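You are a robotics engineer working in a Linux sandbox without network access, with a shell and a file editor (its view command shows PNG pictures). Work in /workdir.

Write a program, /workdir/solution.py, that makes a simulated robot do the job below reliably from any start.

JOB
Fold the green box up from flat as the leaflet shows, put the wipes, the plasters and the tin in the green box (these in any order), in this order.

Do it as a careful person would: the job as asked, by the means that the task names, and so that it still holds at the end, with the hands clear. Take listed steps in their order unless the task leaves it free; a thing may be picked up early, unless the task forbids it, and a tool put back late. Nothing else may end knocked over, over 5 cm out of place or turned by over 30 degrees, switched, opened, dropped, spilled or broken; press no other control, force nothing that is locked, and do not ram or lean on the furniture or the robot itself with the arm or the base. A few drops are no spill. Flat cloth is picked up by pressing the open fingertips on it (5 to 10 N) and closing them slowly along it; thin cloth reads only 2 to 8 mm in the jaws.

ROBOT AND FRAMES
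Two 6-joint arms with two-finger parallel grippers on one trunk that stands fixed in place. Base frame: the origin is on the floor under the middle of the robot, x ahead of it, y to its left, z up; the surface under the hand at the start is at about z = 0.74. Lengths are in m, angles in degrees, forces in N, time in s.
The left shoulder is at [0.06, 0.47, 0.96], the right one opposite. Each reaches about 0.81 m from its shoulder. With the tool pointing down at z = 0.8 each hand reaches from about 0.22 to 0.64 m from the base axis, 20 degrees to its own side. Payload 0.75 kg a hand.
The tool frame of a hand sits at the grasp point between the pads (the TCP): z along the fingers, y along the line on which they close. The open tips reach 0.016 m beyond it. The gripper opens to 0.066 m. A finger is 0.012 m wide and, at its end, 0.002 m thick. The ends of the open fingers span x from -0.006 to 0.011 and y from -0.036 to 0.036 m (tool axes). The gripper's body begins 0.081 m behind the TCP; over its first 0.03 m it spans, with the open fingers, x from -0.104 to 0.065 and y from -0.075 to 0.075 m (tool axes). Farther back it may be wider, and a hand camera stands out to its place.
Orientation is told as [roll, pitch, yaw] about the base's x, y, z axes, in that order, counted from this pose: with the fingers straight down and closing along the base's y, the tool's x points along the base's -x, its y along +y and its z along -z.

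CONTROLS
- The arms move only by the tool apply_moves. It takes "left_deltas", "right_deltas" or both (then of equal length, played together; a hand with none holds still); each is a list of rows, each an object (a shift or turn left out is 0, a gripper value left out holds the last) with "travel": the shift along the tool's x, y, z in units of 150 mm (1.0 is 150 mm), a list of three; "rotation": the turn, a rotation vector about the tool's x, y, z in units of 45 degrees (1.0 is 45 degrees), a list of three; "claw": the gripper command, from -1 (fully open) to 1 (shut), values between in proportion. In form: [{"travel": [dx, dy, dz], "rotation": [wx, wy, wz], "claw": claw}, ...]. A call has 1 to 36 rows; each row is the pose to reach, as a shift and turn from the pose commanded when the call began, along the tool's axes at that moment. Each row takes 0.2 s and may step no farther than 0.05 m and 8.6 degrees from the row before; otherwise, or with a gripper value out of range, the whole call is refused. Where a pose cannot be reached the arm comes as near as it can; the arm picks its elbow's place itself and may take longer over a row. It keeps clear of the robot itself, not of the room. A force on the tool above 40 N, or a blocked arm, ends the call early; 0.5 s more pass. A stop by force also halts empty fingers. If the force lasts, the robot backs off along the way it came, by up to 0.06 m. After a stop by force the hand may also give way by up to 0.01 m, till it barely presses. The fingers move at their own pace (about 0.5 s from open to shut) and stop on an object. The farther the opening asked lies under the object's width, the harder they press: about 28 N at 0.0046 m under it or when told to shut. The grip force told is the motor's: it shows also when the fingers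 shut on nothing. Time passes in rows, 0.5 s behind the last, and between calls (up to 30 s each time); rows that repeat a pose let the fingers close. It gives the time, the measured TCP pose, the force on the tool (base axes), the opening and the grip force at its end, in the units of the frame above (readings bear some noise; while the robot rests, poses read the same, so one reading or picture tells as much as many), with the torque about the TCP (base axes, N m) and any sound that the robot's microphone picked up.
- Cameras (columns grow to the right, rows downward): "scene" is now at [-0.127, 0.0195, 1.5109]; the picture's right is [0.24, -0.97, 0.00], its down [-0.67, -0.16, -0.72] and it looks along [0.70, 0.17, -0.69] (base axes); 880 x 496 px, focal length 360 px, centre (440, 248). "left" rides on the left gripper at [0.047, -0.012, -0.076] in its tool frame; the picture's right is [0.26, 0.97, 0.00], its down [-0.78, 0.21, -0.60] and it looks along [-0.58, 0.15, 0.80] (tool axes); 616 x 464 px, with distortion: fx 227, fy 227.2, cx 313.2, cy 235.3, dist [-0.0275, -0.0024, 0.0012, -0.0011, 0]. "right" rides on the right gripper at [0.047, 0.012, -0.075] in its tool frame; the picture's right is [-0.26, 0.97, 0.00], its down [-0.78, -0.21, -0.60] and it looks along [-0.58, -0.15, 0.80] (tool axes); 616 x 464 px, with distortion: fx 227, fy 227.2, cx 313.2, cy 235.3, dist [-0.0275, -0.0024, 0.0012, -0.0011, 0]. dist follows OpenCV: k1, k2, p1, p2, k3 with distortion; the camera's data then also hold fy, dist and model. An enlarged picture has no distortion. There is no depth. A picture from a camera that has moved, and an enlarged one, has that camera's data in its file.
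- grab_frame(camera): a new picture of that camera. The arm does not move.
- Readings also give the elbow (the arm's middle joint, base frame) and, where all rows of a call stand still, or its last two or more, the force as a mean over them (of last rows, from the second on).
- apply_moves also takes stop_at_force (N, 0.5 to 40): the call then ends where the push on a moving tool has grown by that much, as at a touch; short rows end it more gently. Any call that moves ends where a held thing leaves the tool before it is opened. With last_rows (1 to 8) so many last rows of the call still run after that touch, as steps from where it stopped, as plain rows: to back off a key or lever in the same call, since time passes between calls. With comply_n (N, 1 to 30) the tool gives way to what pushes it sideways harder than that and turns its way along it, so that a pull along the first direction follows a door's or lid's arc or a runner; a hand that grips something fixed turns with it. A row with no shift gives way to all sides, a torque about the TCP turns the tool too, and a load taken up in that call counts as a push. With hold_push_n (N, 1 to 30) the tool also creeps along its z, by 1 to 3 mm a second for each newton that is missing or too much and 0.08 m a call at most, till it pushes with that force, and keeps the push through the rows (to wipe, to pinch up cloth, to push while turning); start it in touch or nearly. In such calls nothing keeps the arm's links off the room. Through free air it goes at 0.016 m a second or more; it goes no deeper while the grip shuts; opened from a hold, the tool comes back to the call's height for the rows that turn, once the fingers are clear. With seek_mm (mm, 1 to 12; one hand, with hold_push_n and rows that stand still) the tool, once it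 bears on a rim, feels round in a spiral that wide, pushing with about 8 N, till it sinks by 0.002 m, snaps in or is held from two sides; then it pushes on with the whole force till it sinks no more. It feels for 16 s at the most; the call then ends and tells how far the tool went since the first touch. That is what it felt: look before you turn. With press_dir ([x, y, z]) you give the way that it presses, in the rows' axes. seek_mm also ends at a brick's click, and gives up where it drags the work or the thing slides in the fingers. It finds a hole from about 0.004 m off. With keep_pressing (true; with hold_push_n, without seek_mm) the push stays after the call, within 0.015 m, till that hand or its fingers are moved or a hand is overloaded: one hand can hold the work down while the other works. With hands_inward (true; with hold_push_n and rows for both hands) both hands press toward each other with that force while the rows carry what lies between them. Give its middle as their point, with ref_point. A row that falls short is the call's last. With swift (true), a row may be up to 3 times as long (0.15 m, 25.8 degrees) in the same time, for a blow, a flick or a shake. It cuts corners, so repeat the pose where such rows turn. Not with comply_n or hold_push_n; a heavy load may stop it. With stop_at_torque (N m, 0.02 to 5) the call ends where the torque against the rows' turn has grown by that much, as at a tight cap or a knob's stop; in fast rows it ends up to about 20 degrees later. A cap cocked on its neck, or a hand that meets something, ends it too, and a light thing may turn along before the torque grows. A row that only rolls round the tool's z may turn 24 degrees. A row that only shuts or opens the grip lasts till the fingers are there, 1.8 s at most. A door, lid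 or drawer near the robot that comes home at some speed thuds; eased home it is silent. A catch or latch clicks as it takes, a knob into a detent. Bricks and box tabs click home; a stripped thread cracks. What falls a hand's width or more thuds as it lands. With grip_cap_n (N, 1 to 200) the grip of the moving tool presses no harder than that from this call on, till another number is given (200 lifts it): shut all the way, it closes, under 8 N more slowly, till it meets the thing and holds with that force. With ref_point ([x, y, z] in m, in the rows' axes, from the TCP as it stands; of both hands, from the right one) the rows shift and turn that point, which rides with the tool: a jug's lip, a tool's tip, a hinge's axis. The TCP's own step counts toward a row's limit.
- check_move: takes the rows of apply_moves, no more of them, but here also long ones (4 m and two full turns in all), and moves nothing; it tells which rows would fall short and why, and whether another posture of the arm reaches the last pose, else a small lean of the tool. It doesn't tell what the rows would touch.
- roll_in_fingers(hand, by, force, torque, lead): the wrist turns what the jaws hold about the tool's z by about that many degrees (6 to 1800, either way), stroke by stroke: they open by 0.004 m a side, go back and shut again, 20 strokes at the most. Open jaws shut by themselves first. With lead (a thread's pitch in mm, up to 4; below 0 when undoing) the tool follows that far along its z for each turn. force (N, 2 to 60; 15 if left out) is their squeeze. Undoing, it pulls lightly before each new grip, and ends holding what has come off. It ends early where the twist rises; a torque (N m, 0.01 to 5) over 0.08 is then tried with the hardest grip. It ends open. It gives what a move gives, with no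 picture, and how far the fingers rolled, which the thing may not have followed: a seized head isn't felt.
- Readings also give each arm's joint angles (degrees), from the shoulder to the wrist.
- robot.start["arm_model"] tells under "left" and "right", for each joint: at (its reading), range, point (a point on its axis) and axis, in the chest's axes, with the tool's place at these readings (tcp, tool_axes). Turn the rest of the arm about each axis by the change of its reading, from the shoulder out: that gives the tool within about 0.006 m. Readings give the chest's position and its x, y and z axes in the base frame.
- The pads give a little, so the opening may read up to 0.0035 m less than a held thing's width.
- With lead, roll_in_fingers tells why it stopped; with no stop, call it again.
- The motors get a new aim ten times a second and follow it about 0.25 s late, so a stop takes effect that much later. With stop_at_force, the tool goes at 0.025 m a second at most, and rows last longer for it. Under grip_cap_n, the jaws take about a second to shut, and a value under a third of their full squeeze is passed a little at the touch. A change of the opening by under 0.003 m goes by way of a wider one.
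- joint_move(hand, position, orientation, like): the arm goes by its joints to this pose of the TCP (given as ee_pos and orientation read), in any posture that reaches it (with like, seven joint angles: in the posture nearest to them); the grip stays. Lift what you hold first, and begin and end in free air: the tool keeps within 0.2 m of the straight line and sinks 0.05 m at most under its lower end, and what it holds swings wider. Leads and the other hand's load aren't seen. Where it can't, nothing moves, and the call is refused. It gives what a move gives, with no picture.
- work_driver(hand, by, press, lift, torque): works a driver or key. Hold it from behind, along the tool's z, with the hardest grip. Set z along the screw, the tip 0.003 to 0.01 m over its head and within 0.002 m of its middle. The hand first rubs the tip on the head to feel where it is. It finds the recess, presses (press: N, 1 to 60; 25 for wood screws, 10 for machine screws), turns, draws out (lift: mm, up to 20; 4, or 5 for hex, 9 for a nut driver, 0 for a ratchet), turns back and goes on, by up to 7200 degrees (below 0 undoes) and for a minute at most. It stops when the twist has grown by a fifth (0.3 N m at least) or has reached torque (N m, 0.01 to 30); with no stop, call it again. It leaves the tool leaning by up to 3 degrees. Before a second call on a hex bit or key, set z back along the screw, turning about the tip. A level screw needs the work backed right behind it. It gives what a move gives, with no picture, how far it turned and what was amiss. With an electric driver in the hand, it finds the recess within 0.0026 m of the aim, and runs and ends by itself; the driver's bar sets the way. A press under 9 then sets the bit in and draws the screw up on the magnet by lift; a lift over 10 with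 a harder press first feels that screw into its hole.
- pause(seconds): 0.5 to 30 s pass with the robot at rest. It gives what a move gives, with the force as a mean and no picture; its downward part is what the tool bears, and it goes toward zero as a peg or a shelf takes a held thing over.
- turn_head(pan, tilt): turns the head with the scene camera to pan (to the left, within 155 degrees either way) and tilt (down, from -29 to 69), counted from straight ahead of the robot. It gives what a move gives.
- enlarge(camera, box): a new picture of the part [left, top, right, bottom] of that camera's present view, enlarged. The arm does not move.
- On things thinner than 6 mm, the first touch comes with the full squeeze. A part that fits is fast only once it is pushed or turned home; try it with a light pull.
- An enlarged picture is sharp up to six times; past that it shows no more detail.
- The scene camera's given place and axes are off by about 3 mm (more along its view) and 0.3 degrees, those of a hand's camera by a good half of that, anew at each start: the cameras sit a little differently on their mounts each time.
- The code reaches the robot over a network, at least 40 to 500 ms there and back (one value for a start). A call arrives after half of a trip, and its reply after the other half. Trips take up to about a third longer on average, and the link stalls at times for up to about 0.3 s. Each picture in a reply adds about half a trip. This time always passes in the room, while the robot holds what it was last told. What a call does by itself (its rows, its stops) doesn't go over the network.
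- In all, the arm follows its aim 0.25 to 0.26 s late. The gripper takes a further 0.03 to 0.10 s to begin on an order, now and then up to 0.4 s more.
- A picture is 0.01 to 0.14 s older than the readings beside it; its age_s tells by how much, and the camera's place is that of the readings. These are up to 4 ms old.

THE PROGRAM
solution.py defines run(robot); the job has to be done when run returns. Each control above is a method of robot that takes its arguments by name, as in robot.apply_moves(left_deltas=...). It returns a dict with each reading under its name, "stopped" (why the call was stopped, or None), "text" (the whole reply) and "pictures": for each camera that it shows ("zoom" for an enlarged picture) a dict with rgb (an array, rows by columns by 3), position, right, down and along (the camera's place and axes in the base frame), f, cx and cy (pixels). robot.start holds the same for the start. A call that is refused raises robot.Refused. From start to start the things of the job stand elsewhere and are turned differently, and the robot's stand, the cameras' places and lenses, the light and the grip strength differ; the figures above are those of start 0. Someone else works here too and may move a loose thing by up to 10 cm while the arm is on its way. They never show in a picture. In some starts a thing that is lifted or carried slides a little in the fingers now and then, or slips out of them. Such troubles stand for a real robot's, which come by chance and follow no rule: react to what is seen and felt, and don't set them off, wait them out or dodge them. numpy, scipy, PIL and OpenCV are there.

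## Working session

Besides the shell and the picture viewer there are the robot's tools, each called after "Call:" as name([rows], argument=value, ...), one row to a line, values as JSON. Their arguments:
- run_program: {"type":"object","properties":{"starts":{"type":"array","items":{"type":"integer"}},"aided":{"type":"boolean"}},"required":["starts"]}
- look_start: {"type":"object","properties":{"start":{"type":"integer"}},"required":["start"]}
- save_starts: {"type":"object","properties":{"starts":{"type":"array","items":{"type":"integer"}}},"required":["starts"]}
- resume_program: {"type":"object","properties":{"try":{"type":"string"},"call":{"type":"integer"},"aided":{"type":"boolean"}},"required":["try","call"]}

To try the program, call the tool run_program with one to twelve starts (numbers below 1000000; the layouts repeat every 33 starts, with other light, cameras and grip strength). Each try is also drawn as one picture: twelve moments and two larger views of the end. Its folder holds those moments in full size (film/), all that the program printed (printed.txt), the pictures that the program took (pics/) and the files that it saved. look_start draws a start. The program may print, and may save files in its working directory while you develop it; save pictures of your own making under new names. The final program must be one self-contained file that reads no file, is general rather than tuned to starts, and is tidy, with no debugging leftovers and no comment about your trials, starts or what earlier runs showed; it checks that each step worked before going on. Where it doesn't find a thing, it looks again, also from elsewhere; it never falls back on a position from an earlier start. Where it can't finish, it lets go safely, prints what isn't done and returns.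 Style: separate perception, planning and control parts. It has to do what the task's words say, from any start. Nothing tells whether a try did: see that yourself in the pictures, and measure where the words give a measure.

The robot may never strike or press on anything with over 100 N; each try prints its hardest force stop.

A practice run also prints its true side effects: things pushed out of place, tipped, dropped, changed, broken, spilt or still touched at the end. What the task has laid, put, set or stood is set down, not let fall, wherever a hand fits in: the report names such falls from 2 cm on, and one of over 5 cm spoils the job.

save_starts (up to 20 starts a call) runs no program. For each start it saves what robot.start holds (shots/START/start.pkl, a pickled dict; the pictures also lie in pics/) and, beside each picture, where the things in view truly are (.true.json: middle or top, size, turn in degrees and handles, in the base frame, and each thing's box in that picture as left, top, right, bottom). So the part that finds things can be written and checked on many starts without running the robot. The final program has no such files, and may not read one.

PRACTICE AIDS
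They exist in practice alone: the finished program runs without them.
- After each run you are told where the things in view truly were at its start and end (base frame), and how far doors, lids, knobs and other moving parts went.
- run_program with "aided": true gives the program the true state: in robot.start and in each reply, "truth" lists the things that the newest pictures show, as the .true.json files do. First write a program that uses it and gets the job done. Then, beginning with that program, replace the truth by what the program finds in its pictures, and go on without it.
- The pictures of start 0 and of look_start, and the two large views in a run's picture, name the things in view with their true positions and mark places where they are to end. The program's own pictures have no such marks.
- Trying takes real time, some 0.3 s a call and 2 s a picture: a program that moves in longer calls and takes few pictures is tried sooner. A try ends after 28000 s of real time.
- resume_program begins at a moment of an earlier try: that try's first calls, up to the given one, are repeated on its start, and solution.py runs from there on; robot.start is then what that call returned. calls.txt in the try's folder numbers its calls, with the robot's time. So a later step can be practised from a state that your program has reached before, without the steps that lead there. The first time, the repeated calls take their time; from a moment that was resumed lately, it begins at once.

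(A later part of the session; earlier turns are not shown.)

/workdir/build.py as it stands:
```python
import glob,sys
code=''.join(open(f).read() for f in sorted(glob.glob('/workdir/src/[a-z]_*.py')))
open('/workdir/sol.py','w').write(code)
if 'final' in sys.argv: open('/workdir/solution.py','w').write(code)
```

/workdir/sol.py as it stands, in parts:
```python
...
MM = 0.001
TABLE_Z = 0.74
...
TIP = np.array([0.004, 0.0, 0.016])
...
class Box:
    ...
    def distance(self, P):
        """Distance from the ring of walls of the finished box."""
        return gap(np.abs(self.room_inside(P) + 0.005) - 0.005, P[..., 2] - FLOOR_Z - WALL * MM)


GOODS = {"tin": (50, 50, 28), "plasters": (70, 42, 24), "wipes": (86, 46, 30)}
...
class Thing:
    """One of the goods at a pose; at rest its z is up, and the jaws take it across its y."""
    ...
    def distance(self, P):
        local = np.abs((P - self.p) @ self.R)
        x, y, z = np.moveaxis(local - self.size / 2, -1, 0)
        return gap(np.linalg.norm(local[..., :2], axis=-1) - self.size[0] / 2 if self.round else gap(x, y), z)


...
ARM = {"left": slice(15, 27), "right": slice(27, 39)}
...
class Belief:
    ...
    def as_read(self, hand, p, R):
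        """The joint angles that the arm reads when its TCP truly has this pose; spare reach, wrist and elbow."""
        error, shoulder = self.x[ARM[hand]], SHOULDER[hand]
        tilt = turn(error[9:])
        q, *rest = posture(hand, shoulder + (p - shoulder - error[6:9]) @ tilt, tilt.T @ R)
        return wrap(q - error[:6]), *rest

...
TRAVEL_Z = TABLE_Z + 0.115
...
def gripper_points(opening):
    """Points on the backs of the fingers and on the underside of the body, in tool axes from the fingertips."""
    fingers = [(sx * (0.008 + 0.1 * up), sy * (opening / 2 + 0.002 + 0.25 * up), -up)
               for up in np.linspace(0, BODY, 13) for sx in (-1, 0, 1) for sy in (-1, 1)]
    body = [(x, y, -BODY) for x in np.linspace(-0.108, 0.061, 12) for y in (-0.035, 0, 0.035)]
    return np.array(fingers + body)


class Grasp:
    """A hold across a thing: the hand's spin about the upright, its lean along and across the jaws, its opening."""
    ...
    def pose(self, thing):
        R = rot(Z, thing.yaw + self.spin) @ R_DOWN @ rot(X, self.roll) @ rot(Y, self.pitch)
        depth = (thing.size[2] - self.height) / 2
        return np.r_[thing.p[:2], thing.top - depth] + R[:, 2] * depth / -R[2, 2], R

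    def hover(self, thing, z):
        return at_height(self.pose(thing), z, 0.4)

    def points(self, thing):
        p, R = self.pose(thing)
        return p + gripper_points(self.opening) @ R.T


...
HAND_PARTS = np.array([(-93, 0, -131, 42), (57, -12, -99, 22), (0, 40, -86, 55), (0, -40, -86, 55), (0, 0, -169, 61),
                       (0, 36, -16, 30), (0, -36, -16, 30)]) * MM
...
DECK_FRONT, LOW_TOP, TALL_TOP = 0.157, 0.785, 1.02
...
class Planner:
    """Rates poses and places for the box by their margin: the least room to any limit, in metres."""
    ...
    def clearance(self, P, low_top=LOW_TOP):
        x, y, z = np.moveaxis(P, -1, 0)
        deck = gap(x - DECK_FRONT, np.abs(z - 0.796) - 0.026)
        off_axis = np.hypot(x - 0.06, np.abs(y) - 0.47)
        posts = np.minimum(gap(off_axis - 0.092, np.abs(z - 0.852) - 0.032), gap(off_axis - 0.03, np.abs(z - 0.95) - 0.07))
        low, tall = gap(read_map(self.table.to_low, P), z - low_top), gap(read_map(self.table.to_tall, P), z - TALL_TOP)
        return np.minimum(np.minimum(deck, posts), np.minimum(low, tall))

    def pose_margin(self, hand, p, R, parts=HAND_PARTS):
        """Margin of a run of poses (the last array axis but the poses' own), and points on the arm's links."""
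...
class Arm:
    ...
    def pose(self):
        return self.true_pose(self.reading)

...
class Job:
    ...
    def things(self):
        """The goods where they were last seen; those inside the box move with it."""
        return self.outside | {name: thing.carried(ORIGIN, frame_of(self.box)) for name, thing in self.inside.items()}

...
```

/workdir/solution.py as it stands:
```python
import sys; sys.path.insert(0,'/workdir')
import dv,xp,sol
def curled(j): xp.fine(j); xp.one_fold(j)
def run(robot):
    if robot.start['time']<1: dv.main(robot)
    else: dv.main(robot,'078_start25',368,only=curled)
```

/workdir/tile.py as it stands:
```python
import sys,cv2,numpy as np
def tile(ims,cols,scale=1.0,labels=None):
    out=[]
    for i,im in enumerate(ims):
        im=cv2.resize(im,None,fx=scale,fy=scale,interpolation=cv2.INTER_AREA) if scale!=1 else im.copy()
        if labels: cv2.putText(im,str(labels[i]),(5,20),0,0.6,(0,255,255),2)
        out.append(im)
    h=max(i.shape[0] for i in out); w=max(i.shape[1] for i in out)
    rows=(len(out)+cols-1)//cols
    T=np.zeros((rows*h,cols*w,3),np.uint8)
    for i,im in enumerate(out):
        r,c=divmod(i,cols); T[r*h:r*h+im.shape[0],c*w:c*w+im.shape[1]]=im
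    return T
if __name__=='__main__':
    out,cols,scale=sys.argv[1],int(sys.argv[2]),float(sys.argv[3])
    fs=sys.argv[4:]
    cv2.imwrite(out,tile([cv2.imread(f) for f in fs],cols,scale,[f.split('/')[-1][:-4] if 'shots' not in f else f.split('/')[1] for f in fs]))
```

```bash
cd /workdir; cat src/b_see.py; cat dv.py; cat t2.py; cat stub.py; cat lg.sh; cat ed.py
```

```text
# ---------------------------------------------------------------------------------------------
# PERCEPTION
# ---------------------------------------------------------------------------------------------

class Picture:
    """A white-balanced camera picture with its lens; the belief corrects its place (p, R)."""

    def __init__(self, data, source, reading=None):
        self.source, self.reading = source, reading
        self.told_p = np.array(data["position"], float)
        self.told_R = Rotation.from_matrix(np.array([data["right"], data["down"], data["along"]]).T).as_matrix()
        self.p, self.R = self.told_p, self.told_R
        self.f = np.array([data["f"], data.get("fy", data["f"])])
        self.c = np.array([data["cx"], data["cy"]]) - 0.5
        self.k = np.array(data.get("dist", np.zeros(5)), float)
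        image = cv2.GaussianBlur(data["rgb"].astype(np.float32), (0, 0), 0.6)
        pixels = image[::4, ::4].reshape(-1, 3)
        darkest = pixels.min(1)
        pale = pixels[(darkest > 0.7 * pixels.max(1)) & (darkest > 0.6 * np.percentile(darkest, 97))]
        white = np.median(pale, 0) if len(pale) > 100 else np.full(3, 170.0)
        self.colour = (image / white).astype(np.float32)

    def project(self, P):
        Q = (P - self.p) @ self.R
        z = np.maximum(Q[..., 2], 0.01)
        x, y, k = Q[..., 0] / z, Q[..., 1] / z, self.k
        r2 = np.minimum(x * x + y * y, 4.0)
        gain = 1 + k[0] * r2 + k[1] * r2 * r2
        return np.stack([x * gain + 2 * k[2] * x * y + k[3] * (r2 + 2 * x * x),
                         y * gain + k[2] * (r2 + 2 * y * y) + 2 * k[3] * x * y], -1) * self.f + self.c

    def shows(self, P, margin=5):
        Q, uv = (P - self.p) @ self.R, self.project(P)
        size = np.array(self.colour.shape[1::-1])
        return ((Q[..., 2] > 0.015) & (np.hypot(Q[..., 0], Q[..., 1]) < 1.8 * Q[..., 2])
                & ((uv > margin) & (uv < size - 1 - margin)).all(-1))

    def sample(self, uv):
        return cv2.remap(self.colour, uv.astype(np.float32), None, cv2.INTER_LINEAR)


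def is_card(colour):
    r, g, b = np.moveaxis(colour, -1, 0)
    return (g - r > 0.11 * (g + r + 0.1)) & (g > b)


def is_cut_edge(colour):
    r, g, b = np.moveaxis(colour, -1, 0)
    return (r - b > 0.1 * (r + b + 0.1)) & ~is_card(colour)


def is_robot(colour, brightest=0.36):
    return (colour.mean(-1) < brightest) & ~is_card(colour) & ~is_cut_edge(colour)


def has_colour_of(name, colour, shaded=False):
    """Yellow, red or blue; shaded takes in the paler and browner tints of a packet's glare and sides."""
    r, g, b = np.moveaxis(colour, -1, 0) + 0.02
    if name == "wipes":
        glare = shaded & (g - b > 0.15 * r) & (g > 0.95 * r) & (r > 0.85)
        return (g < 1.1 * r) & ((g - b > 0.39 * r) & (g > 0.72 * r) | glare)
    if name == "plasters":
        return (g < 0.62 * r) & (shaded | (g - b < 0.17 * r))
    return (b > 1.3 * r) & (b > g)


def is_goods(colour):
    return np.any([has_colour_of(name, colour) for name in GOODS], 0)


def visible_edges(box, pic):
    """Where the picture should show green card end, at a brown cut edge or against the table.

    Returns panel, point in the blank, pixel, outward normal and a short step along the edge for each place.
    """
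    axes = box.axes[EDGE_PANEL]
    facing = np.sign(((pic.p - box.origins) * box.axes[..., 2]).sum(1))[EDGE_PANEL, None]
    local = EDGE_POINT + Z * facing * CARD / 2
    P, outward = box.place(EDGE_PANEL, local), np.einsum("nij,nj->ni", axes, EDGE_OUTWARD)
    uv = pic.project(P)
    along = pic.project(P + np.cross(outward, axes[..., 2]) * 0.002) - uv
    normal = along[:, ::-1] * [1, -1] / (np.linalg.norm(along, axis=1, keepdims=True) + 1e-9)
    normal *= np.sign(((pic.project(P + outward * MM) - uv) * normal).sum(1, keepdims=True))
    band = ((pic.project(P - axes[..., 2] * facing * CARD) - uv) * normal).sum(1)
    pixel = normal @ pic.R[:, :2].T * ((P - pic.p) @ pic.R[:, 2:]) / pic.f[0]
    probes = np.r_[P, P - 4 * pixel, P + 4 * pixel, P + outward * 0.005]
    here, inside, outside, beyond = box.first_hit(pic.p, probes).reshape(4, -1)
    banded = EDGE_CUT & (band > 1.5) & ((beyond - 1) * np.linalg.norm(P - pic.p, axis=1) > 0.01)
    keep = pic.shows(P) & (here > 0.999) & np.isfinite(inside) & (banded | np.isinf(outside))
    keep &= np.linalg.norm(along, axis=1) > 0.5
    return EDGE_PANEL[keep], local[keep], uv[keep], normal[keep], along[keep]


def find_edges(pic, uv, normal, along, reach):
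    """Offset along each normal of the nearest end of green card; whether found; whether something is in the way."""
    offsets = np.arange(-reach - 4, reach + 5)
    line = uv[:, None] + normal[:, None] * offsets[:, None]
    colour = sum(pic.sample(line + along[:, None] * k) for k in (-1, 0, 1)) / 3
    green, light, card = colour[..., 1] - colour[..., 0], colour.mean(-1), is_card(colour)
    ground = is_cut_edge(colour) | ~card & (light > 0.3)

    def at(values, k):
        return values[:, 4 + k:len(offsets) - 4 + k]

    before, step, after = (at(green, k - 1) - at(green, k + 1) for k in (-1, 0, 1))
    good = (step >= after) & (step > before) & (step > 0.3 * at(green, -2))
    good &= (at(card, -2) | at(card, -3)) & at(card, -4) & (at(ground, 1) | at(ground, 2) | at(ground, 3))
    rows, best = np.arange(len(uv)), np.where(good, np.abs(offsets[4:-4]), 1e3).argmin(1)
    a, b, c = before[rows, best], step[rows, best], after[rows, best]
    offset = offsets[4 + best] + np.clip(0.5 * (a - c) / np.minimum(a - 2 * b + c, -1e-6), -1, 1)
    sides = colour[:, [reach, reach + 8]]
    return offset, good[rows, best], (is_robot(sides, 0.62) | is_goods(sides)).any(1)


def evidence(box, pics, tolerance=3):
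    """For each panel, how many of its edge points the pictures confirm and how many they deny."""
    counts = np.zeros((2, len(PANELS)))
    for pic in pics:
        panels, local, uv, normal, along = visible_edges(box, pic)
        if len(panels):
            offset, found, covered = find_edges(pic, uv, normal, along, tolerance)
            covered |= np.linalg.norm(box.place(panels, local) - pic.p, axis=1) < 0.09
            counts[0] += np.bincount(panels, found * (1 - 0.5 * (offset / (tolerance + 1)) ** 2), len(PANELS))
            counts[1] += np.bincount(panels, ~found & ~covered, len(PANELS))
    return counts


BOX = slice(0, 15)
ARM = {"left": slice(15, 27), "right": slice(27, 39)}
MOUNT = {"left": slice(39, 45), "right": slice(45, 51), "scene": slice(51, 57)}
ARM_SPREAD = np.array([0.5, 0.6, 0.6, 2.5, 2.5, 2.5] + [0.006] * 3 + [0.3] * 3)
ARM_DRIFT = np.array([0.02, 0.02, 0.02, 0.08, 0.08, 0.08] + [0.0002] * 3 + [0.0] * 3)
MOUNT_SPREAD = np.array([0.002] * 3 + [0.25] * 3)
SCENE_SPREAD = np.array([0.003, 0.003, 0.006, 0.3, 0.3, 0.3])
HAND_JITTER = np.array([0.0005] * 3 + [0.12] * 3)
SCENE_JITTER = np.array([0.0003] * 3 + [0.02] * 3)


class Belief:
    """One Gaussian estimate of the box, of the errors in the arms' readings and of the cameras' mounts."""

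    def __init__(self):
        spread = np.r_[np.ones(15), ARM_SPREAD, ARM_SPREAD, MOUNT_SPREAD, MOUNT_SPREAD, SCENE_SPREAD]
        self.x, self.C = np.zeros(len(spread)), np.diag(spread ** 2)

    @property
    def box(self):
        return Box(self.x[BOX])

    def copy(self):
        twin = Belief()
        twin.x, twin.C = self.x.copy(), self.C.copy()
        return twin

    def assume(self, index, value, spread):
        self.x[index] = value
        self.C[index, :] = 0
        self.C[:, index] = 0
        self.C[index, index] = np.square(spread)

    def expect(self, spread, **angles):
        for name, angle in angles.items():
            self.assume(3 + HINGES.index(name), angle, spread)

    def loosen(self, part, spread):
        self.C[part, part] += np.diag(np.square(spread))

    def true_tool(self, hand, reading, x=None):
        """True TCP pose for a reading (position, axes, joints), with the joints' axes and places."""
        error, (p, R, q) = (self.x if x is None else x)[ARM[hand]], reading
        p0, R0 = chain(hand, q)[:2]
        p1, R1, axes, points = chain(hand, q + error[:6])
        tilt, shoulder = turn(error[9:]), SHOULDER[hand]
        return shoulder + error[6:9] + tilt @ (p1 + p - p0 - shoulder), tilt @ R1 @ R0.T @ R, axes, points + error[6:9]

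    def as_read(self, hand, p, R):
        """The joint angles that the arm reads when its TCP truly has this pose; spare reach, wrist and elbow."""
        error, shoulder = self.x[ARM[hand]], SHOULDER[hand]
        tilt = turn(error[9:])
        q, *rest = posture(hand, shoulder + (p - shoulder - error[6:9]) @ tilt, tilt.T @ R)
        return wrap(q - error[:6]), *rest

    def locate(self, pic, x=None, jitter=0.0):
        """Sets the picture's true place; returns the motions (column, axis, pivot, shift) that it depends on."""
        x = self.x if x is None else x
        p, R, motions, none = pic.told_p, pic.told_R, [], np.zeros(3)
        if pic.source != "scene":
            tool_p, tool_R, axes, points = self.true_tool(pic.source, pic.reading, x)
            change, first = tool_R @ pic.reading[1].T, ARM[pic.source].start
            p, R = tool_p + change @ (p - pic.reading[0]), change @ R
            motions += [(first + i, axes[i], points[i], none) for i in range(6)]
            motions += [(first + 6 + i, none, none, axis) for i, axis in enumerate((X, Y, Z))]
            motions += [(first + 9 + i, axis, points[0], none) for i, axis in enumerate((X, Y, Z))]
        mount, first = x[MOUNT[pic.source]] + jitter, MOUNT[pic.source].start
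        pic.p, pic.R = p + R @ mount[:3], R @ turn(mount[3:])
        motions += [(first + i, none, none, R[:, i]) for i in range(3)]
        return motions + [(first + 3 + i, R[:, i], pic.p, none) for i in range(3)]

    def linearise(self, pic, x, jitter, panels, local, normal):
        """Projected model points and the derivatives of their offsets along the normals."""
        box, motions = Box(x[BOX]), self.locate(pic, x, jitter)
        P = box.place(panels, local)
        uv = pic.project(P)
        slope = np.stack([((pic.project(P + axis * 1e-5) - uv) * normal).sum(1) / 1e-5 for axis in (X, Y, Z)], 1)
        moment, J = np.cross(P, slope), np.zeros((len(P), len(x)))

        def rate(axis, pivot):
            return (moment @ axis + slope @ np.cross(pivot, axis)) * RAD

        J[:, :2], J[:, 2] = slope[:, :2], rate(Z, box.p)
        for i, name in enumerate(HINGES):
            axis, pivot = box.frames[name][1] @ PANELS[name]["axis"], box.point(name, PANELS[name]["pivot"])
            J[:, 3 + i] = MOVES_WITH[panels, i] * rate(axis, pivot)
        for column, axis, pivot, shift in motions:
            J[:, column] = -rate(axis, pivot) - slope @ shift
        return uv, J

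    def fitted(self, pics, reaches):
        """A new belief whose model lies on the pictures' edges, searched within shrinking reaches (pixels)."""
        n = len(self.x)
        jitter = np.concatenate([SCENE_JITTER if pic.source == "scene" else HAND_JITTER for pic in pics])
        own = [slice(n + 6 * i, n + 6 * i + 6) for i in range(len(pics))]
        C = np.diag(np.r_[np.zeros(n), jitter] ** 2)
        C[:n, :n] = self.C
        prior, known = np.r_[self.x, 0 * jitter], np.linalg.inv(C)
        state = prior.copy()
        for reach in reaches:
            matches = []
            for pic, part in zip(pics, own):
                self.locate(pic, state[:n], state[part])
                panels, local, uv, normal, along = visible_edges(Box(state[BOX]), pic)
                if len(panels):
                    offset, found, _ = find_edges(pic, uv, normal, along, reach)
                    target = uv + normal * offset[:, None]
                    matches.append((pic, part, panels[found], local[found], target[found], normal[found]))
            for _ in range(2):
                H, gradient = known.copy(), known @ (state - prior)
                for pic, part, panels, local, target, normal in matches:
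                    uv, J = self.linearise(pic, state[:n], state[part], panels, local, normal)
                    J = np.c_[J, np.zeros((len(J), len(jitter)))]
                    J[:, part] = J[:, MOUNT[pic.source]]
                    miss = ((uv - target) * normal).sum(1)
                    weight = 0.35 / (max(1.0, reach / 4) ** 2 + miss ** 2)
                    H, gradient = H + J.T @ (J * weight[:, None]), gradient + J.T @ (weight * miss)
                state = state - np.linalg.solve(H, gradient)
        result = Belief()
        result.x, result.C = state[:n], np.linalg.inv(H)[:n, :n]
        for pic, part in zip(pics, own):
            result.locate(pic, jitter=state[part])
        return result
"""dev harness for sol.py: logs against truth, saves looks, resume"""
import os,sys,pickle,traceback,time,glob
import sol
from sol import *
from tv import true_box,SHORT,draw
from tile import tile
class Spy:
    def __init__(s,robot):
        s.robot=robot; s.start=robot.start; s.Refused=robot.Refused; s.T={}; s.calls=0; s.time=0; s.seen=[]; s.note(robot.start); s._ang=[]; s.raw=[]; s.job=None; s.trace=False
    def note(s,o):
        if o.get('truth') is not None: s.seen=[t['name'] for t in o.get('truth',[])]
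        for t in o.get('truth',[]): s.T[t['name']]=t
    def __getattr__(s,name):
        f=getattr(s.robot,name)
        def call(**kw):
            try: o=f(**kw)
            except s.Refused as e: s.calls+=1; print('  !! refused',s.calls,str(e)[:200]); raise
            s.calls+=1; s.note(o)
            if 'left_ee_pos' in o:
                s.time=o['time']
                e=[(k,v) for k,v in o.items() if not k.startswith(('left','right','chest','head','stops so')) and k not in('text','time','stopped','truth','pictures')]
                if o.get('stopped'): print('  !! stop',s.calls,str(o['stopped'])[:110],*['%s%s'%(a.hand[0],np.round((np.array(o[a.hand+'_ee_pos'])-a.aim[0])*1000)) for a in s.job.rig.arms.values() if a.pressing])
                e=[x for x in e if not x[0].startswith('stopped in')]
                if e: print('  !!',s.calls,str(e)[:330])
                if name=='apply_moves' and any('reach' in k for k in o): print('  !!',s.calls,[(k,v) for k,v in o.items() if 'reach' in k])
                if name=='apply_moves' and 'green box' in s.T:
                    h='left' if 'left_deltas' in kw else 'right'; b=true_box(s.T)
                    tabs=' '.join('%stab(%.1f,%.1f)'%(e,*Section(b,e).measure(b.point(e+'i',X*SIGN[e]*0.222))) for e in 'LR' if b.angle[e+'t']>20)
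                    open('trace.txt','a').write('%d %s %s w%.1f g%.0f F%.0f,%.0f,%.0f %s %s\n'%(s.calls,h[0],np.round(s.job.rig.arms[h].pose[0]*1000,1),o[h+'_gripper_width']*1000,o[h+'_grip_force'],*o[h+'_wrist_force'],s.angles(),tabs))
                if s.trace and name=='apply_moves':
                    h='left' if 'left_deltas' in kw else 'right'
                    ang=s.angles().split(' '); new=[x for x in ang if x not in getattr(s,'_ang',[])]; s._ang=ang
                    print(' .',s.calls,h[0],'w%.1f g%.0f'%(o[h+'_gripper_width']*1000,o[h+'_grip_force']),'F%.0f,%.0f,%.0f'%tuple(o[h+'_wrist_force']),*new)
            return o
        return call
    def angles(s):
        if 'green box' not in s.T: return ''
        b=true_box(s.T); t=s.T['green box']
        return '(%.0f,%.0f,%d%s) '%(b.p[0]*1000,b.p[1]*1000,b.yaw,' T%d'%t['tilt'] if t['tilt']>1 else '')+' '.join('%s%.0f%s'%(k,v,'' if 'green box '+LONG[k] in s.seen else '?') for k,v in b.angle.items() if abs(v)>3)
LONG={v:k for k,v in SHORT.items()}
def errors(box,T):
    if 'green box' not in T: return ''
    t=true_box(T); x=t.state.copy()
    if abs(wrap(box.yaw-x[2]))>90:
        sw=str.maketrans('FBLR','BFRL'); x=np.r_[x[:2],x[2]+180,[t.angle[h.translate(sw)] for h in HINGES]]
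    e=box.state-x; a=dict(zip(HINGES,e[3:]))
    for m in 'LR': a[m+'i']+=a.pop(m+'t')
    return 'err %.1f %.1f %.1f '%(e[0]*1000,e[1]*1000,wrap(e[2]))+' '.join('%s%+.0f'%(k,v) for k,v in a.items() if abs(v)>2.5)
def shape(box): return '(%.0f,%.0f,%.0f) '%(box.p[0]*1000,box.p[1]*1000,box.yaw)+' '.join('%s%.0f'%(k,v) for k,v in box.angle.items() if abs(v)>3)
def save(job):
    spy=job.rig.robot; os.makedirs('st',exist_ok=True); g=job.rig
    d=dict(belief=g.belief,arms={h:{k:v for k,v in a.__dict__.items() if k!='rig'} for h,a in g.arms.items()},readings={k:v for k,v in g.readings.items() if k!='pictures'},T=spy.T,table=job.planner and job.planner.table,
           job={k:v for k,v in job.__dict__.items() if k not in('rig','left','right','planner')})
    pickle.dump(d,open('st/%d.pkl'%spy.calls,'wb'))
def wrapf(owner,name,before=None,after=None):
    f=getattr(owner,name)
    def g(*a,**k):
        if before: before(*a,**k)
        r=f(*a,**k)
        if after: after(r,*a,**k)
        return r
    setattr(owner,name,g)
def make(robot,run=None,call=None,trace=()):
    spy=Spy(robot); job=spy.job=Job(spy); os.makedirs('looks',exist_ok=True); last={}
    init=Picture.__init__
    def pinit(self,data,source,reading=None): init(self,data,source,reading); self.data=data
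    Picture.__init__=pinit
    def sighted(r,prior,pics,changed=(),reaches=None):
        print('   see',spy.calls,'%s'%''.join(p.source[0] for p in pics),'s%.0f d%.2f'%(r.score,r.doubt),*r.wrong,errors(r.box,spy.T))
        pickle.dump(dict(prior=prior,T=spy.T,changed=changed,reaches=reaches,post=r.belief,pics=[({k:(cv2.imencode('.png',v)[1] if k=='rgb' else v) for k,v in p.data.items()},p.source,p.reading) for p in pics]),open('looks/%d.pkl'%spy.calls,'wb'))
    wrapf(sol,'sight_box',after=sighted)
    def head(kind,txt):
        spy.trace=kind in trace; print(last.get('at',spy.calls),'t%.0f'%spy.time,kind,txt,'|',spy.angles(),flush=True)
    def at(j,*a): last['at']=spy.calls; save(j)
    wrapf(SagModel,'learn',after=lambda r,m,aim,p,R,*a:r or print('  !! resync',spy.calls,m.hand,np.round((p-chain(m.hand,aim)[0])*1000)))
    wrapf(Job,'next_fold',before=at)
    wrapf(Job,'fold',before=lambda j,s,w:head(s.kind,'%s %s'%(s.part,w.options or '')))
    wrapf(Job,'tuck',before=lambda j,s,w:head(s.kind,'%s %s'%(s.part,w[1].options)))
    wrapf(Job,'move_box',before=lambda j,w,p:head('move','%s -> %s'%(w.options,np.round(p[-1]*[1000,1000,1]))))
    wrapf(Job,'calibrate',after=lambda r,j,a:None if last.get(a.hand) else (last.update({a.hand:1}),print('  calib',a.hand,np.round(j.rig.belief.x[ARM[a.hand]]*([1]*6+[1000]*3+[1]*3),1))))
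    wrapf(Job,'next_transfer',before=at)
    wrapf(Job,'transfer',before=lambda j,s,w:head('pack','%s %s spin%d p%d r%d w%.0f slot%s'%(s.thing.name,w.hand,w.options['grasp'].spin,w.options['grasp'].pitch,w.options['grasp'].roll,w.options['grasp'].opening*1000,np.round(s.slot.p[:2]*1000))))
    def thing_log(tag,r,**d):
        th,su=r; t=spy.T.get(th.name); e=''
        if t: e='%s y%+.0f'%(np.round((th.p-t['centre'])*1000,1),0 if th.round else wrap(th.yaw-t['yaw'],180))+(' tilt%.0f/%d'%(th.tilt,t['tilt']) if th.tilt>3 or t['tilt']>1 else '')+('' if th.name in spy.seen else '?')
        print('   %s'%tag,spy.calls,th.name,d['pic'].source[0],'%.2f'%su,e)
        p=d.pop('pic'); pickle.dump(dict(d,result=r,T=spy.T,pic=({k:(cv2.imencode('.png',v)[1] if k=='rgb' else v) for k,v in p.data.items()},p.source,p.p,p.R)),open('things/%d.pkl'%spy.calls,'wb'))
    os.makedirs('things',exist_ok=True)
    wrapf(sol,'sight_thing',before=lambda *a:last.update(inner=1),after=lambda r,n,place,pic,box:(last.update(inner=0),thing_log('find',r,place=place,pic=pic,box=box)))
    wrapf(sol,'fit_thing',after=lambda r,g,sp,views,box:None if last.get('inner') else thing_log('hand' if sp is IN_HAND else 'rest' if sp is AT_REST else 'put ',r,guess=g,spread=sp,pic=views[0].pic,box=box))
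    def inbox(r,arm,pose):
        b=true_box(spy.T); print('   set',spy.calls,*['%s%s%s'%(n[0],np.round((np.array(spy.T[n]['centre'])-b.p)@b.R*1000).astype(int),'y%.0f'%wrap(spy.T[n]['yaw']-b.yaw-90,180) if n!='tin' else '') for n in GOODS if n in spy.T and np.linalg.norm(spy.T[n]['centre']-b.p)<0.12])
    wrapf(sol,'set_down',after=inbox)
    job.head=head
    if run:
        d=pickle.load(open('/workdir/runs/%s/st/%d.pkl'%(run,call),'rb')); spy.calls=call; g=job.rig
        g.belief=d['belief']; g.readings=d['readings']; spy.T=d['T']; job.__dict__.update(d['job']); job.planner=Planner(g,d['table']); last.update(left=1)
        for h,a in d['arms'].items(): g.arms[h].__dict__.update(a)
        g.picture('scene'); job.survey=lambda:None
    Job.head=staticmethod(head); del job.head
    return spy,job
def main(robot,run=None,call=None,trace=(),only=None):
    real=sys.stdout; sys.stdout=open('log.txt','w',buffering=1)
    spy,job=make(robot,run,call,trace)
    if run: del job.survey; Job.survey=lambda s:None
    try: only(job) if only else job.run()
    except Exception: traceback.print_exc(file=sys.stdout)
    save(job); print('END',spy.calls,'t%.0f'%spy.time,spy.angles(),flush=True)
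    sys.stdout=real; print(*[l[:130] for l in open('log.txt').read().splitlines() if l.startswith(('Inter','Stop','Left','Not','Done','END','Trace','INT'))][-8:],sep='\n')
from tv import *
import sys,os
class Fake:
    def __init__(s,r): s.start=r
for i in map(int,sys.argv[1:]):
    st=shots_start(i); pic=Picture(st['pictures']['scene'],'scene'); T=shots_truth(i); box=true_box(T); job=Job(Fake(st))
    P=job.planner=Planner(job.rig,TableMap(pic,box)); out=[]; t=time.time(); moved=False; latched=[]
    def move(steps):
        way,path,mm=P.relocation(box,steps)
        if way is None: out.append('NOROUTE'); return box
        out.append('>%s(%.2f,%.2f,%.0f m%.0f)'%(list(way.options.values())[0],*path[-1],mm*1000)); return box.moved(path[-1])
    for k in range(40):
        groups=folds_to_do(box,latched)
        if not groups: break
        rated=[(P.best_ways(s,box)[1],s) for s in groups[0]]; m,s=max(rated,key=lambda a:a[0])
        if m<ENOUGH and not moved: box=move([s for gr in groups for s in gr]); moved=True; continue
        moved=False
        if s.kind in('tip','tuck') or m<ENOUGH: out.append('%s%s%s'%(s.kind[:2],s.part+(str(P.best_ways(s,box,.012)[0][1].options['lean']) if s.kind=='tuck' else ''),'!%.0f'%(m*1000) if m<ENOUGH else ''))
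        box=box.folded(**s.result)
        if s.kind=='press': latched.append(s.part)
    if 'g' in os.environ.get('ONLY',''): out=[]
    for n in GOODS: job.outside[n]=Thing(n,np.array(GOODS[n])*MM,np.array(T[n]['centre']),rot(Z,T[n]['yaw']))
    for n in GOODS:
        for k in range(2):
            job.rig.belief.x[BOX]=box.state; s=job.packing(n)
            if not s.ways(box)[0]: out.append('NOGRASP '+n); break
            (w,),m=P.best_ways(s,box,WANTED)
            steps=[s]+[o for o in (job.packing(o) for o in job.outside if o!=n) if o.ways(box)[0]]
            if (m if job.inside else min(P.best_ways(o,box)[1] for o in steps))<ENOUGH and not k: box=move(steps); continue
            g=w.options['grasp']; p,R=g.pose(s.thing); pm=P.pose_margin(w.hand,p[None],R[None],HAND_PARTS[4:5])[0]
            out.append('%s:%s s%d p%d r%d m%.0f/%.0f (%.0f,%.0f)'%(n[0],w.hand[0],g.spin,g.pitch,g.roll,pm*1000,m*1000,*s.slot.p[:2]*1000)); job.note(s.slot.carried(ORIGIN,frame_of(box))); break
    print(i,'%.0fs'%(time.time()-t),' '.join(out),flush=True)
import sys; sys.path.insert(0,'/workdir')
import dv,sol
def run(robot): dv.main(robot)
for r in "$@"; do echo "== $r"; grep -v "^   see\|^   find\|^   rest\|^   hand\|^   put\|^$\|calib\|left the tool" runs/$r/log.txt | cut -c1-140; done
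def sub(f,a,b,n=1):
    f='/workdir/'+f; s=open(f).read(); assert s.count(a)>=1,(f,a); open(f,'w').write(s.replace(a,b,n))
def fn(f,start,new,end=None):
    """replace from `start` up to the next def at the same indent (or `end`)"""
    import re
    f='/workdir/'+f; s=open(f).read(); i=s.index(start); ind=len(start)-len(start.lstrip())
    if end: j=s.index(end,i+1)
    else:
        m=re.compile(r'\n\n+(?= {0,%d}\S)'%ind).search(s,i)
        j=m.start()+1 if m else len(s)
    open(f,'w').write(s[:i]+new+s[j:])
```

```bash
cd /workdir; ls runs/091_start25/st runs/091_start10/st | tr '\n' ' '; cat > t9.py <<'E'
from tv import *
import pickle,sys,sol
class Fake:
    def __init__(s,r): s.start=r
def load(run,call):
    d=pickle.load(open('/workdir/runs/%s/st/%s.pkl'%(run,call),'rb')); job=Job(Fake(d['readings'])); g=job.rig
    g.belief=d['belief']; job.__dict__.update(d['job']); job.planner=Planner(g,d['table'])
    for h,a in d['arms'].items(): g.arms[h].__dict__.update(a)
    return job,d
if __name__=='__main__':
    job,d=load('091_start25',490); P=job.planner
    t=d['T']['tin']; th=Thing('tin',np.array(GOODS['tin'])*MM,np.array(t['centre']),np.eye(3)); print(th.p,{k:v.p for k,v in job.things.items()}, job.rig.belief.x[ARM['left']].round(3))
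    for pitch in (24,34,42,50):
      for spin in range(0,360,30):
        g=Grasp(th,spin,pitch,0,0.018); p,R=g.pose(th); h=g.hover(th,TRAVEL_Z)[0]
        m=P.pose_margin('left',np.array([p,h]),np.array([R,R]),HAND_PARTS[4:5])[0]
        pts=g.points(th); room=P.clearance(pts,np.where(gripper_points(0)[:,2]<-0.06,LOW_TOP,0)).min(); apart=min(b.distance(pts).min() for b in [job.box]+[v for k,v in job.things.items() if k!='tin'])
        if m>-0.03: print(pitch,spin,'m%.0f room%.0f apart%.0f low%.0f'%(m*1e3,room*1e3,apart*1e3,(pts[:,2].min()-TABLE_Z)*1e3),g.fits,job.rig.belief.as_read('left',p-R@TIP,R)[0].round())
      for spin in range(0,360,30):
        g=Grasp(th,spin,-pitch,0,0.018); p,R=g.pose(th); h=g.hover(th,TRAVEL_Z)[0]
        m=P.pose_margin('left',np.array([p,h]),np.array([R,R]),HAND_PARTS[4:5])[0]
        pts=g.points(th); room=P.clearance(pts,np.where(gripper_points(0)[:,2]<-0.06,LOW_TOP,0)).min(); apart=min(b.distance(pts).min() for b in [job.box]+[v for k,v in job.things.items() if k!='tin'])
        if m>-0.03: print(-pitch,spin,'m%.0f room%.0f apart%.0f low%.0f'%(m*1e3,room*1e3,apart*1e3,(pts[:,2].min()-TABLE_Z)*1e3),g.fits,job.rig.belief.as_read('left',p-R@TIP,R)[0].round())
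E
python3 build.py; python3 t9.py; sh lg.sh 091_start25 | tail -22;  sh lg.sh 091_start10 | tail -22
```

```text
runs/091_start10/st: 105.pkl 133.pkl 146.pkl 150.pkl 17.pkl 33.pkl 51.pkl 65.pkl 85.pkl  runs/091_start25/st: 100.pkl 116.pkl 133.pkl 149.pkl 161.pkl 17.pkl 182.pkl 203.pkl 224.pkl 240.pkl 255.pkl 267.pkl 281.pkl 294.pkl 306.pkl 320.pkl 33.pkl 334.pkl 348.pkl 418.pkl 433.pkl 488.pkl 490.pkl 505.pkl 531.pkl 573.pkl 583.pkl 59.pkl 84.pkl [0.62 0.05 0.76] {'plasters': array([ 0.57, -0.01,  0.76]), 'wipes': array([ 0.51, -0.06,  0.76]), 'tin': array([0.63, 0.05, 0.76])} [ 0.51 -0.04  0.   -2.74 -2.42 -2.25 -0.01 -0.01 -0.    0.29 -0.17 -0.18]
34 120 m-11 room20 apart16 low14 True [ 31.  71.  31.  24.  52. 144.]
34 150 m11 room19 apart11 low14 True [  37.   66.   41.   -3.   42. -167.]
-34 330 m4 room19 apart11 low14 True [37. 69. 35. -3. 45. 13.]
42 120 m12 room16 apart16 low13 True [ 30.  66.  45.  38.  38. 130.]
42 150 m23 room11 apart9 low13 True [  37.   62.   53.  -10.   26. -160.]
-42 300 m8 room16 apart16 low13 True [ 30.  67.  42.  36.  40. -47.]
-42 330 m20 room11 apart9 low13 True [37. 63. 50. -9. 28. 18.]
50 120 m16 room14 apart16 low-2 True [ 29.  65.  53.  59.  30. 109.]
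50 150 m14 room3 apart7 low-2 True [  37.   61.   61.  -32.   13. -138.]
50 180 m-2 room-7 apart7 low-2 True [  45.   71.   40.  -50.   45. -100.]
-50 0 m-8 room-7 apart7 low12 True [ 44.  71.  38. -48.  46.  77.]
-50 300 m15 room14 apart16 low12 True [ 29.  65.  51.  56.  31. -68.]
-50 330 m16 room3 apart7 low12 True [ 37.  61.  59. -27.  14.  37.]
240 t334 ear RF  | (421,273,-98) F78 B71
255 t355 ear LF  | (413,282,-91) F77 RF76 B71
267 t376 ear LB  | (407,278,-96) F76 LF78 RF76 B71
281 t399 move {'wall': 'B'} -> [448. 198.  73.] | (414,273,-93) F76 LF77 RF76 B71 LB78
294 t420 ear RB  | (446,201,73) F76 LF77 RF76 B72 LB77
306 t438 tip L {'wall': 'B'} | (441,196,69) F76 LF77 RF76 B71 LB77 RB78
320 t462 tip R {'wall': 'B'} | (444,193,68) F73 LF77 RF76 B70 LB77 RB78 Lo44
334 t491 move {'wall': 'B'} -> [406. 150.  69.] | (447,195,69) F72 LF77 RF75 B69 LB77 RB77 Lo44 Ro43
348 t512 tuck R {'lean': 9} | (403,152,69) F72 LF77 RF75 B68 LB77 RB77 Lo44 Ro43
  !! 408 [('heard', 'click, click')]
418 t606 move {'wall': 'F'} -> [374. 152. 220.] | (401,152,70) F89 LF85 RF90 B90? LB86 RB90 Lo44 Ro90 Rt80 Ri99
433 t640 tuck L {'lean': 9} | (372,154,-140) F89 LF85 RF90 B90 LB86 RB90 Lo44 Ro90 Rt80 Ri99
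  !! 465 [('heard', 'click, click')]
Left for now: no way found to take the tin
490 t716 move {'wall': 'F'} -> [359.  78. 131.] | (371,154,-139) F89 LF90 RF90? B90? LB90? RB90? Lo90? Lt80 Li99? Ro90? Rt83? Ri96?
505 t738 pack plasters left spin180 p-34 r0 w60 slot[ 4. 15.] | (358,79,131) F89 LF90 RF90 B90 LB90 RB90? Lo90 Lt80 Li99 Ro90 Rt83 Ri96
   set 527 p[ 2 13 14]y0
531 t765 pack wipes right spin0 p-12 r9 w64 slot[-50.   0.] | (358,79,131) F89 LF90 RF90? B90 LB90 RB90? Lo90 Lt80 Li99 Ro90 Rt83 Ri96
   set 560 p[17 13 14]y5 w[-42  -4  17]y-1
Left for now: no way found to take the tin
Not done: putting the tin in
END 583 t814 (362,68,134) F89? LF90? RF90? B90? LB90? RB90? Lo90? Lt80? Li99? Ro90? Rt83? Ri96?
== 091_start10
17 t23 move {'x': 65} -> [319.  65.  55.] | (378,-51,-125) 
33 t42 pinch F  | (326,48,-121) 
51 t71 move {'x': 0} -> [328.  76.  59.] | (327,48,-121) B13
65 t90 pinch F  | (321,68,-121) B13
85 t121 pinch F  | (317,71,-120) B25
105 t146 pinch F  | (314,72,-120) B32
  !! stop 121 stopped in row 3 (left hand): the force on the tool passed its limit at 40 N (the readings are from after the  l[  4. -13.  26
Interrupted (pinch F): stopped in row 3 (left hand): the force on the tool passed its limit at 40 N (the readings are from after the stop); 
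133 t184 raise F  | (298,75,-119) B48
Stopped: no place found to bend F
Not done: folding the box (bend F, pinch B, raise B, bend B, ear LF, ear RF, ear LB, ear RB, tip L, tip R, tuck R, tuck L); putting the tin 
END 150 t207 (290,81,-120) B57
```

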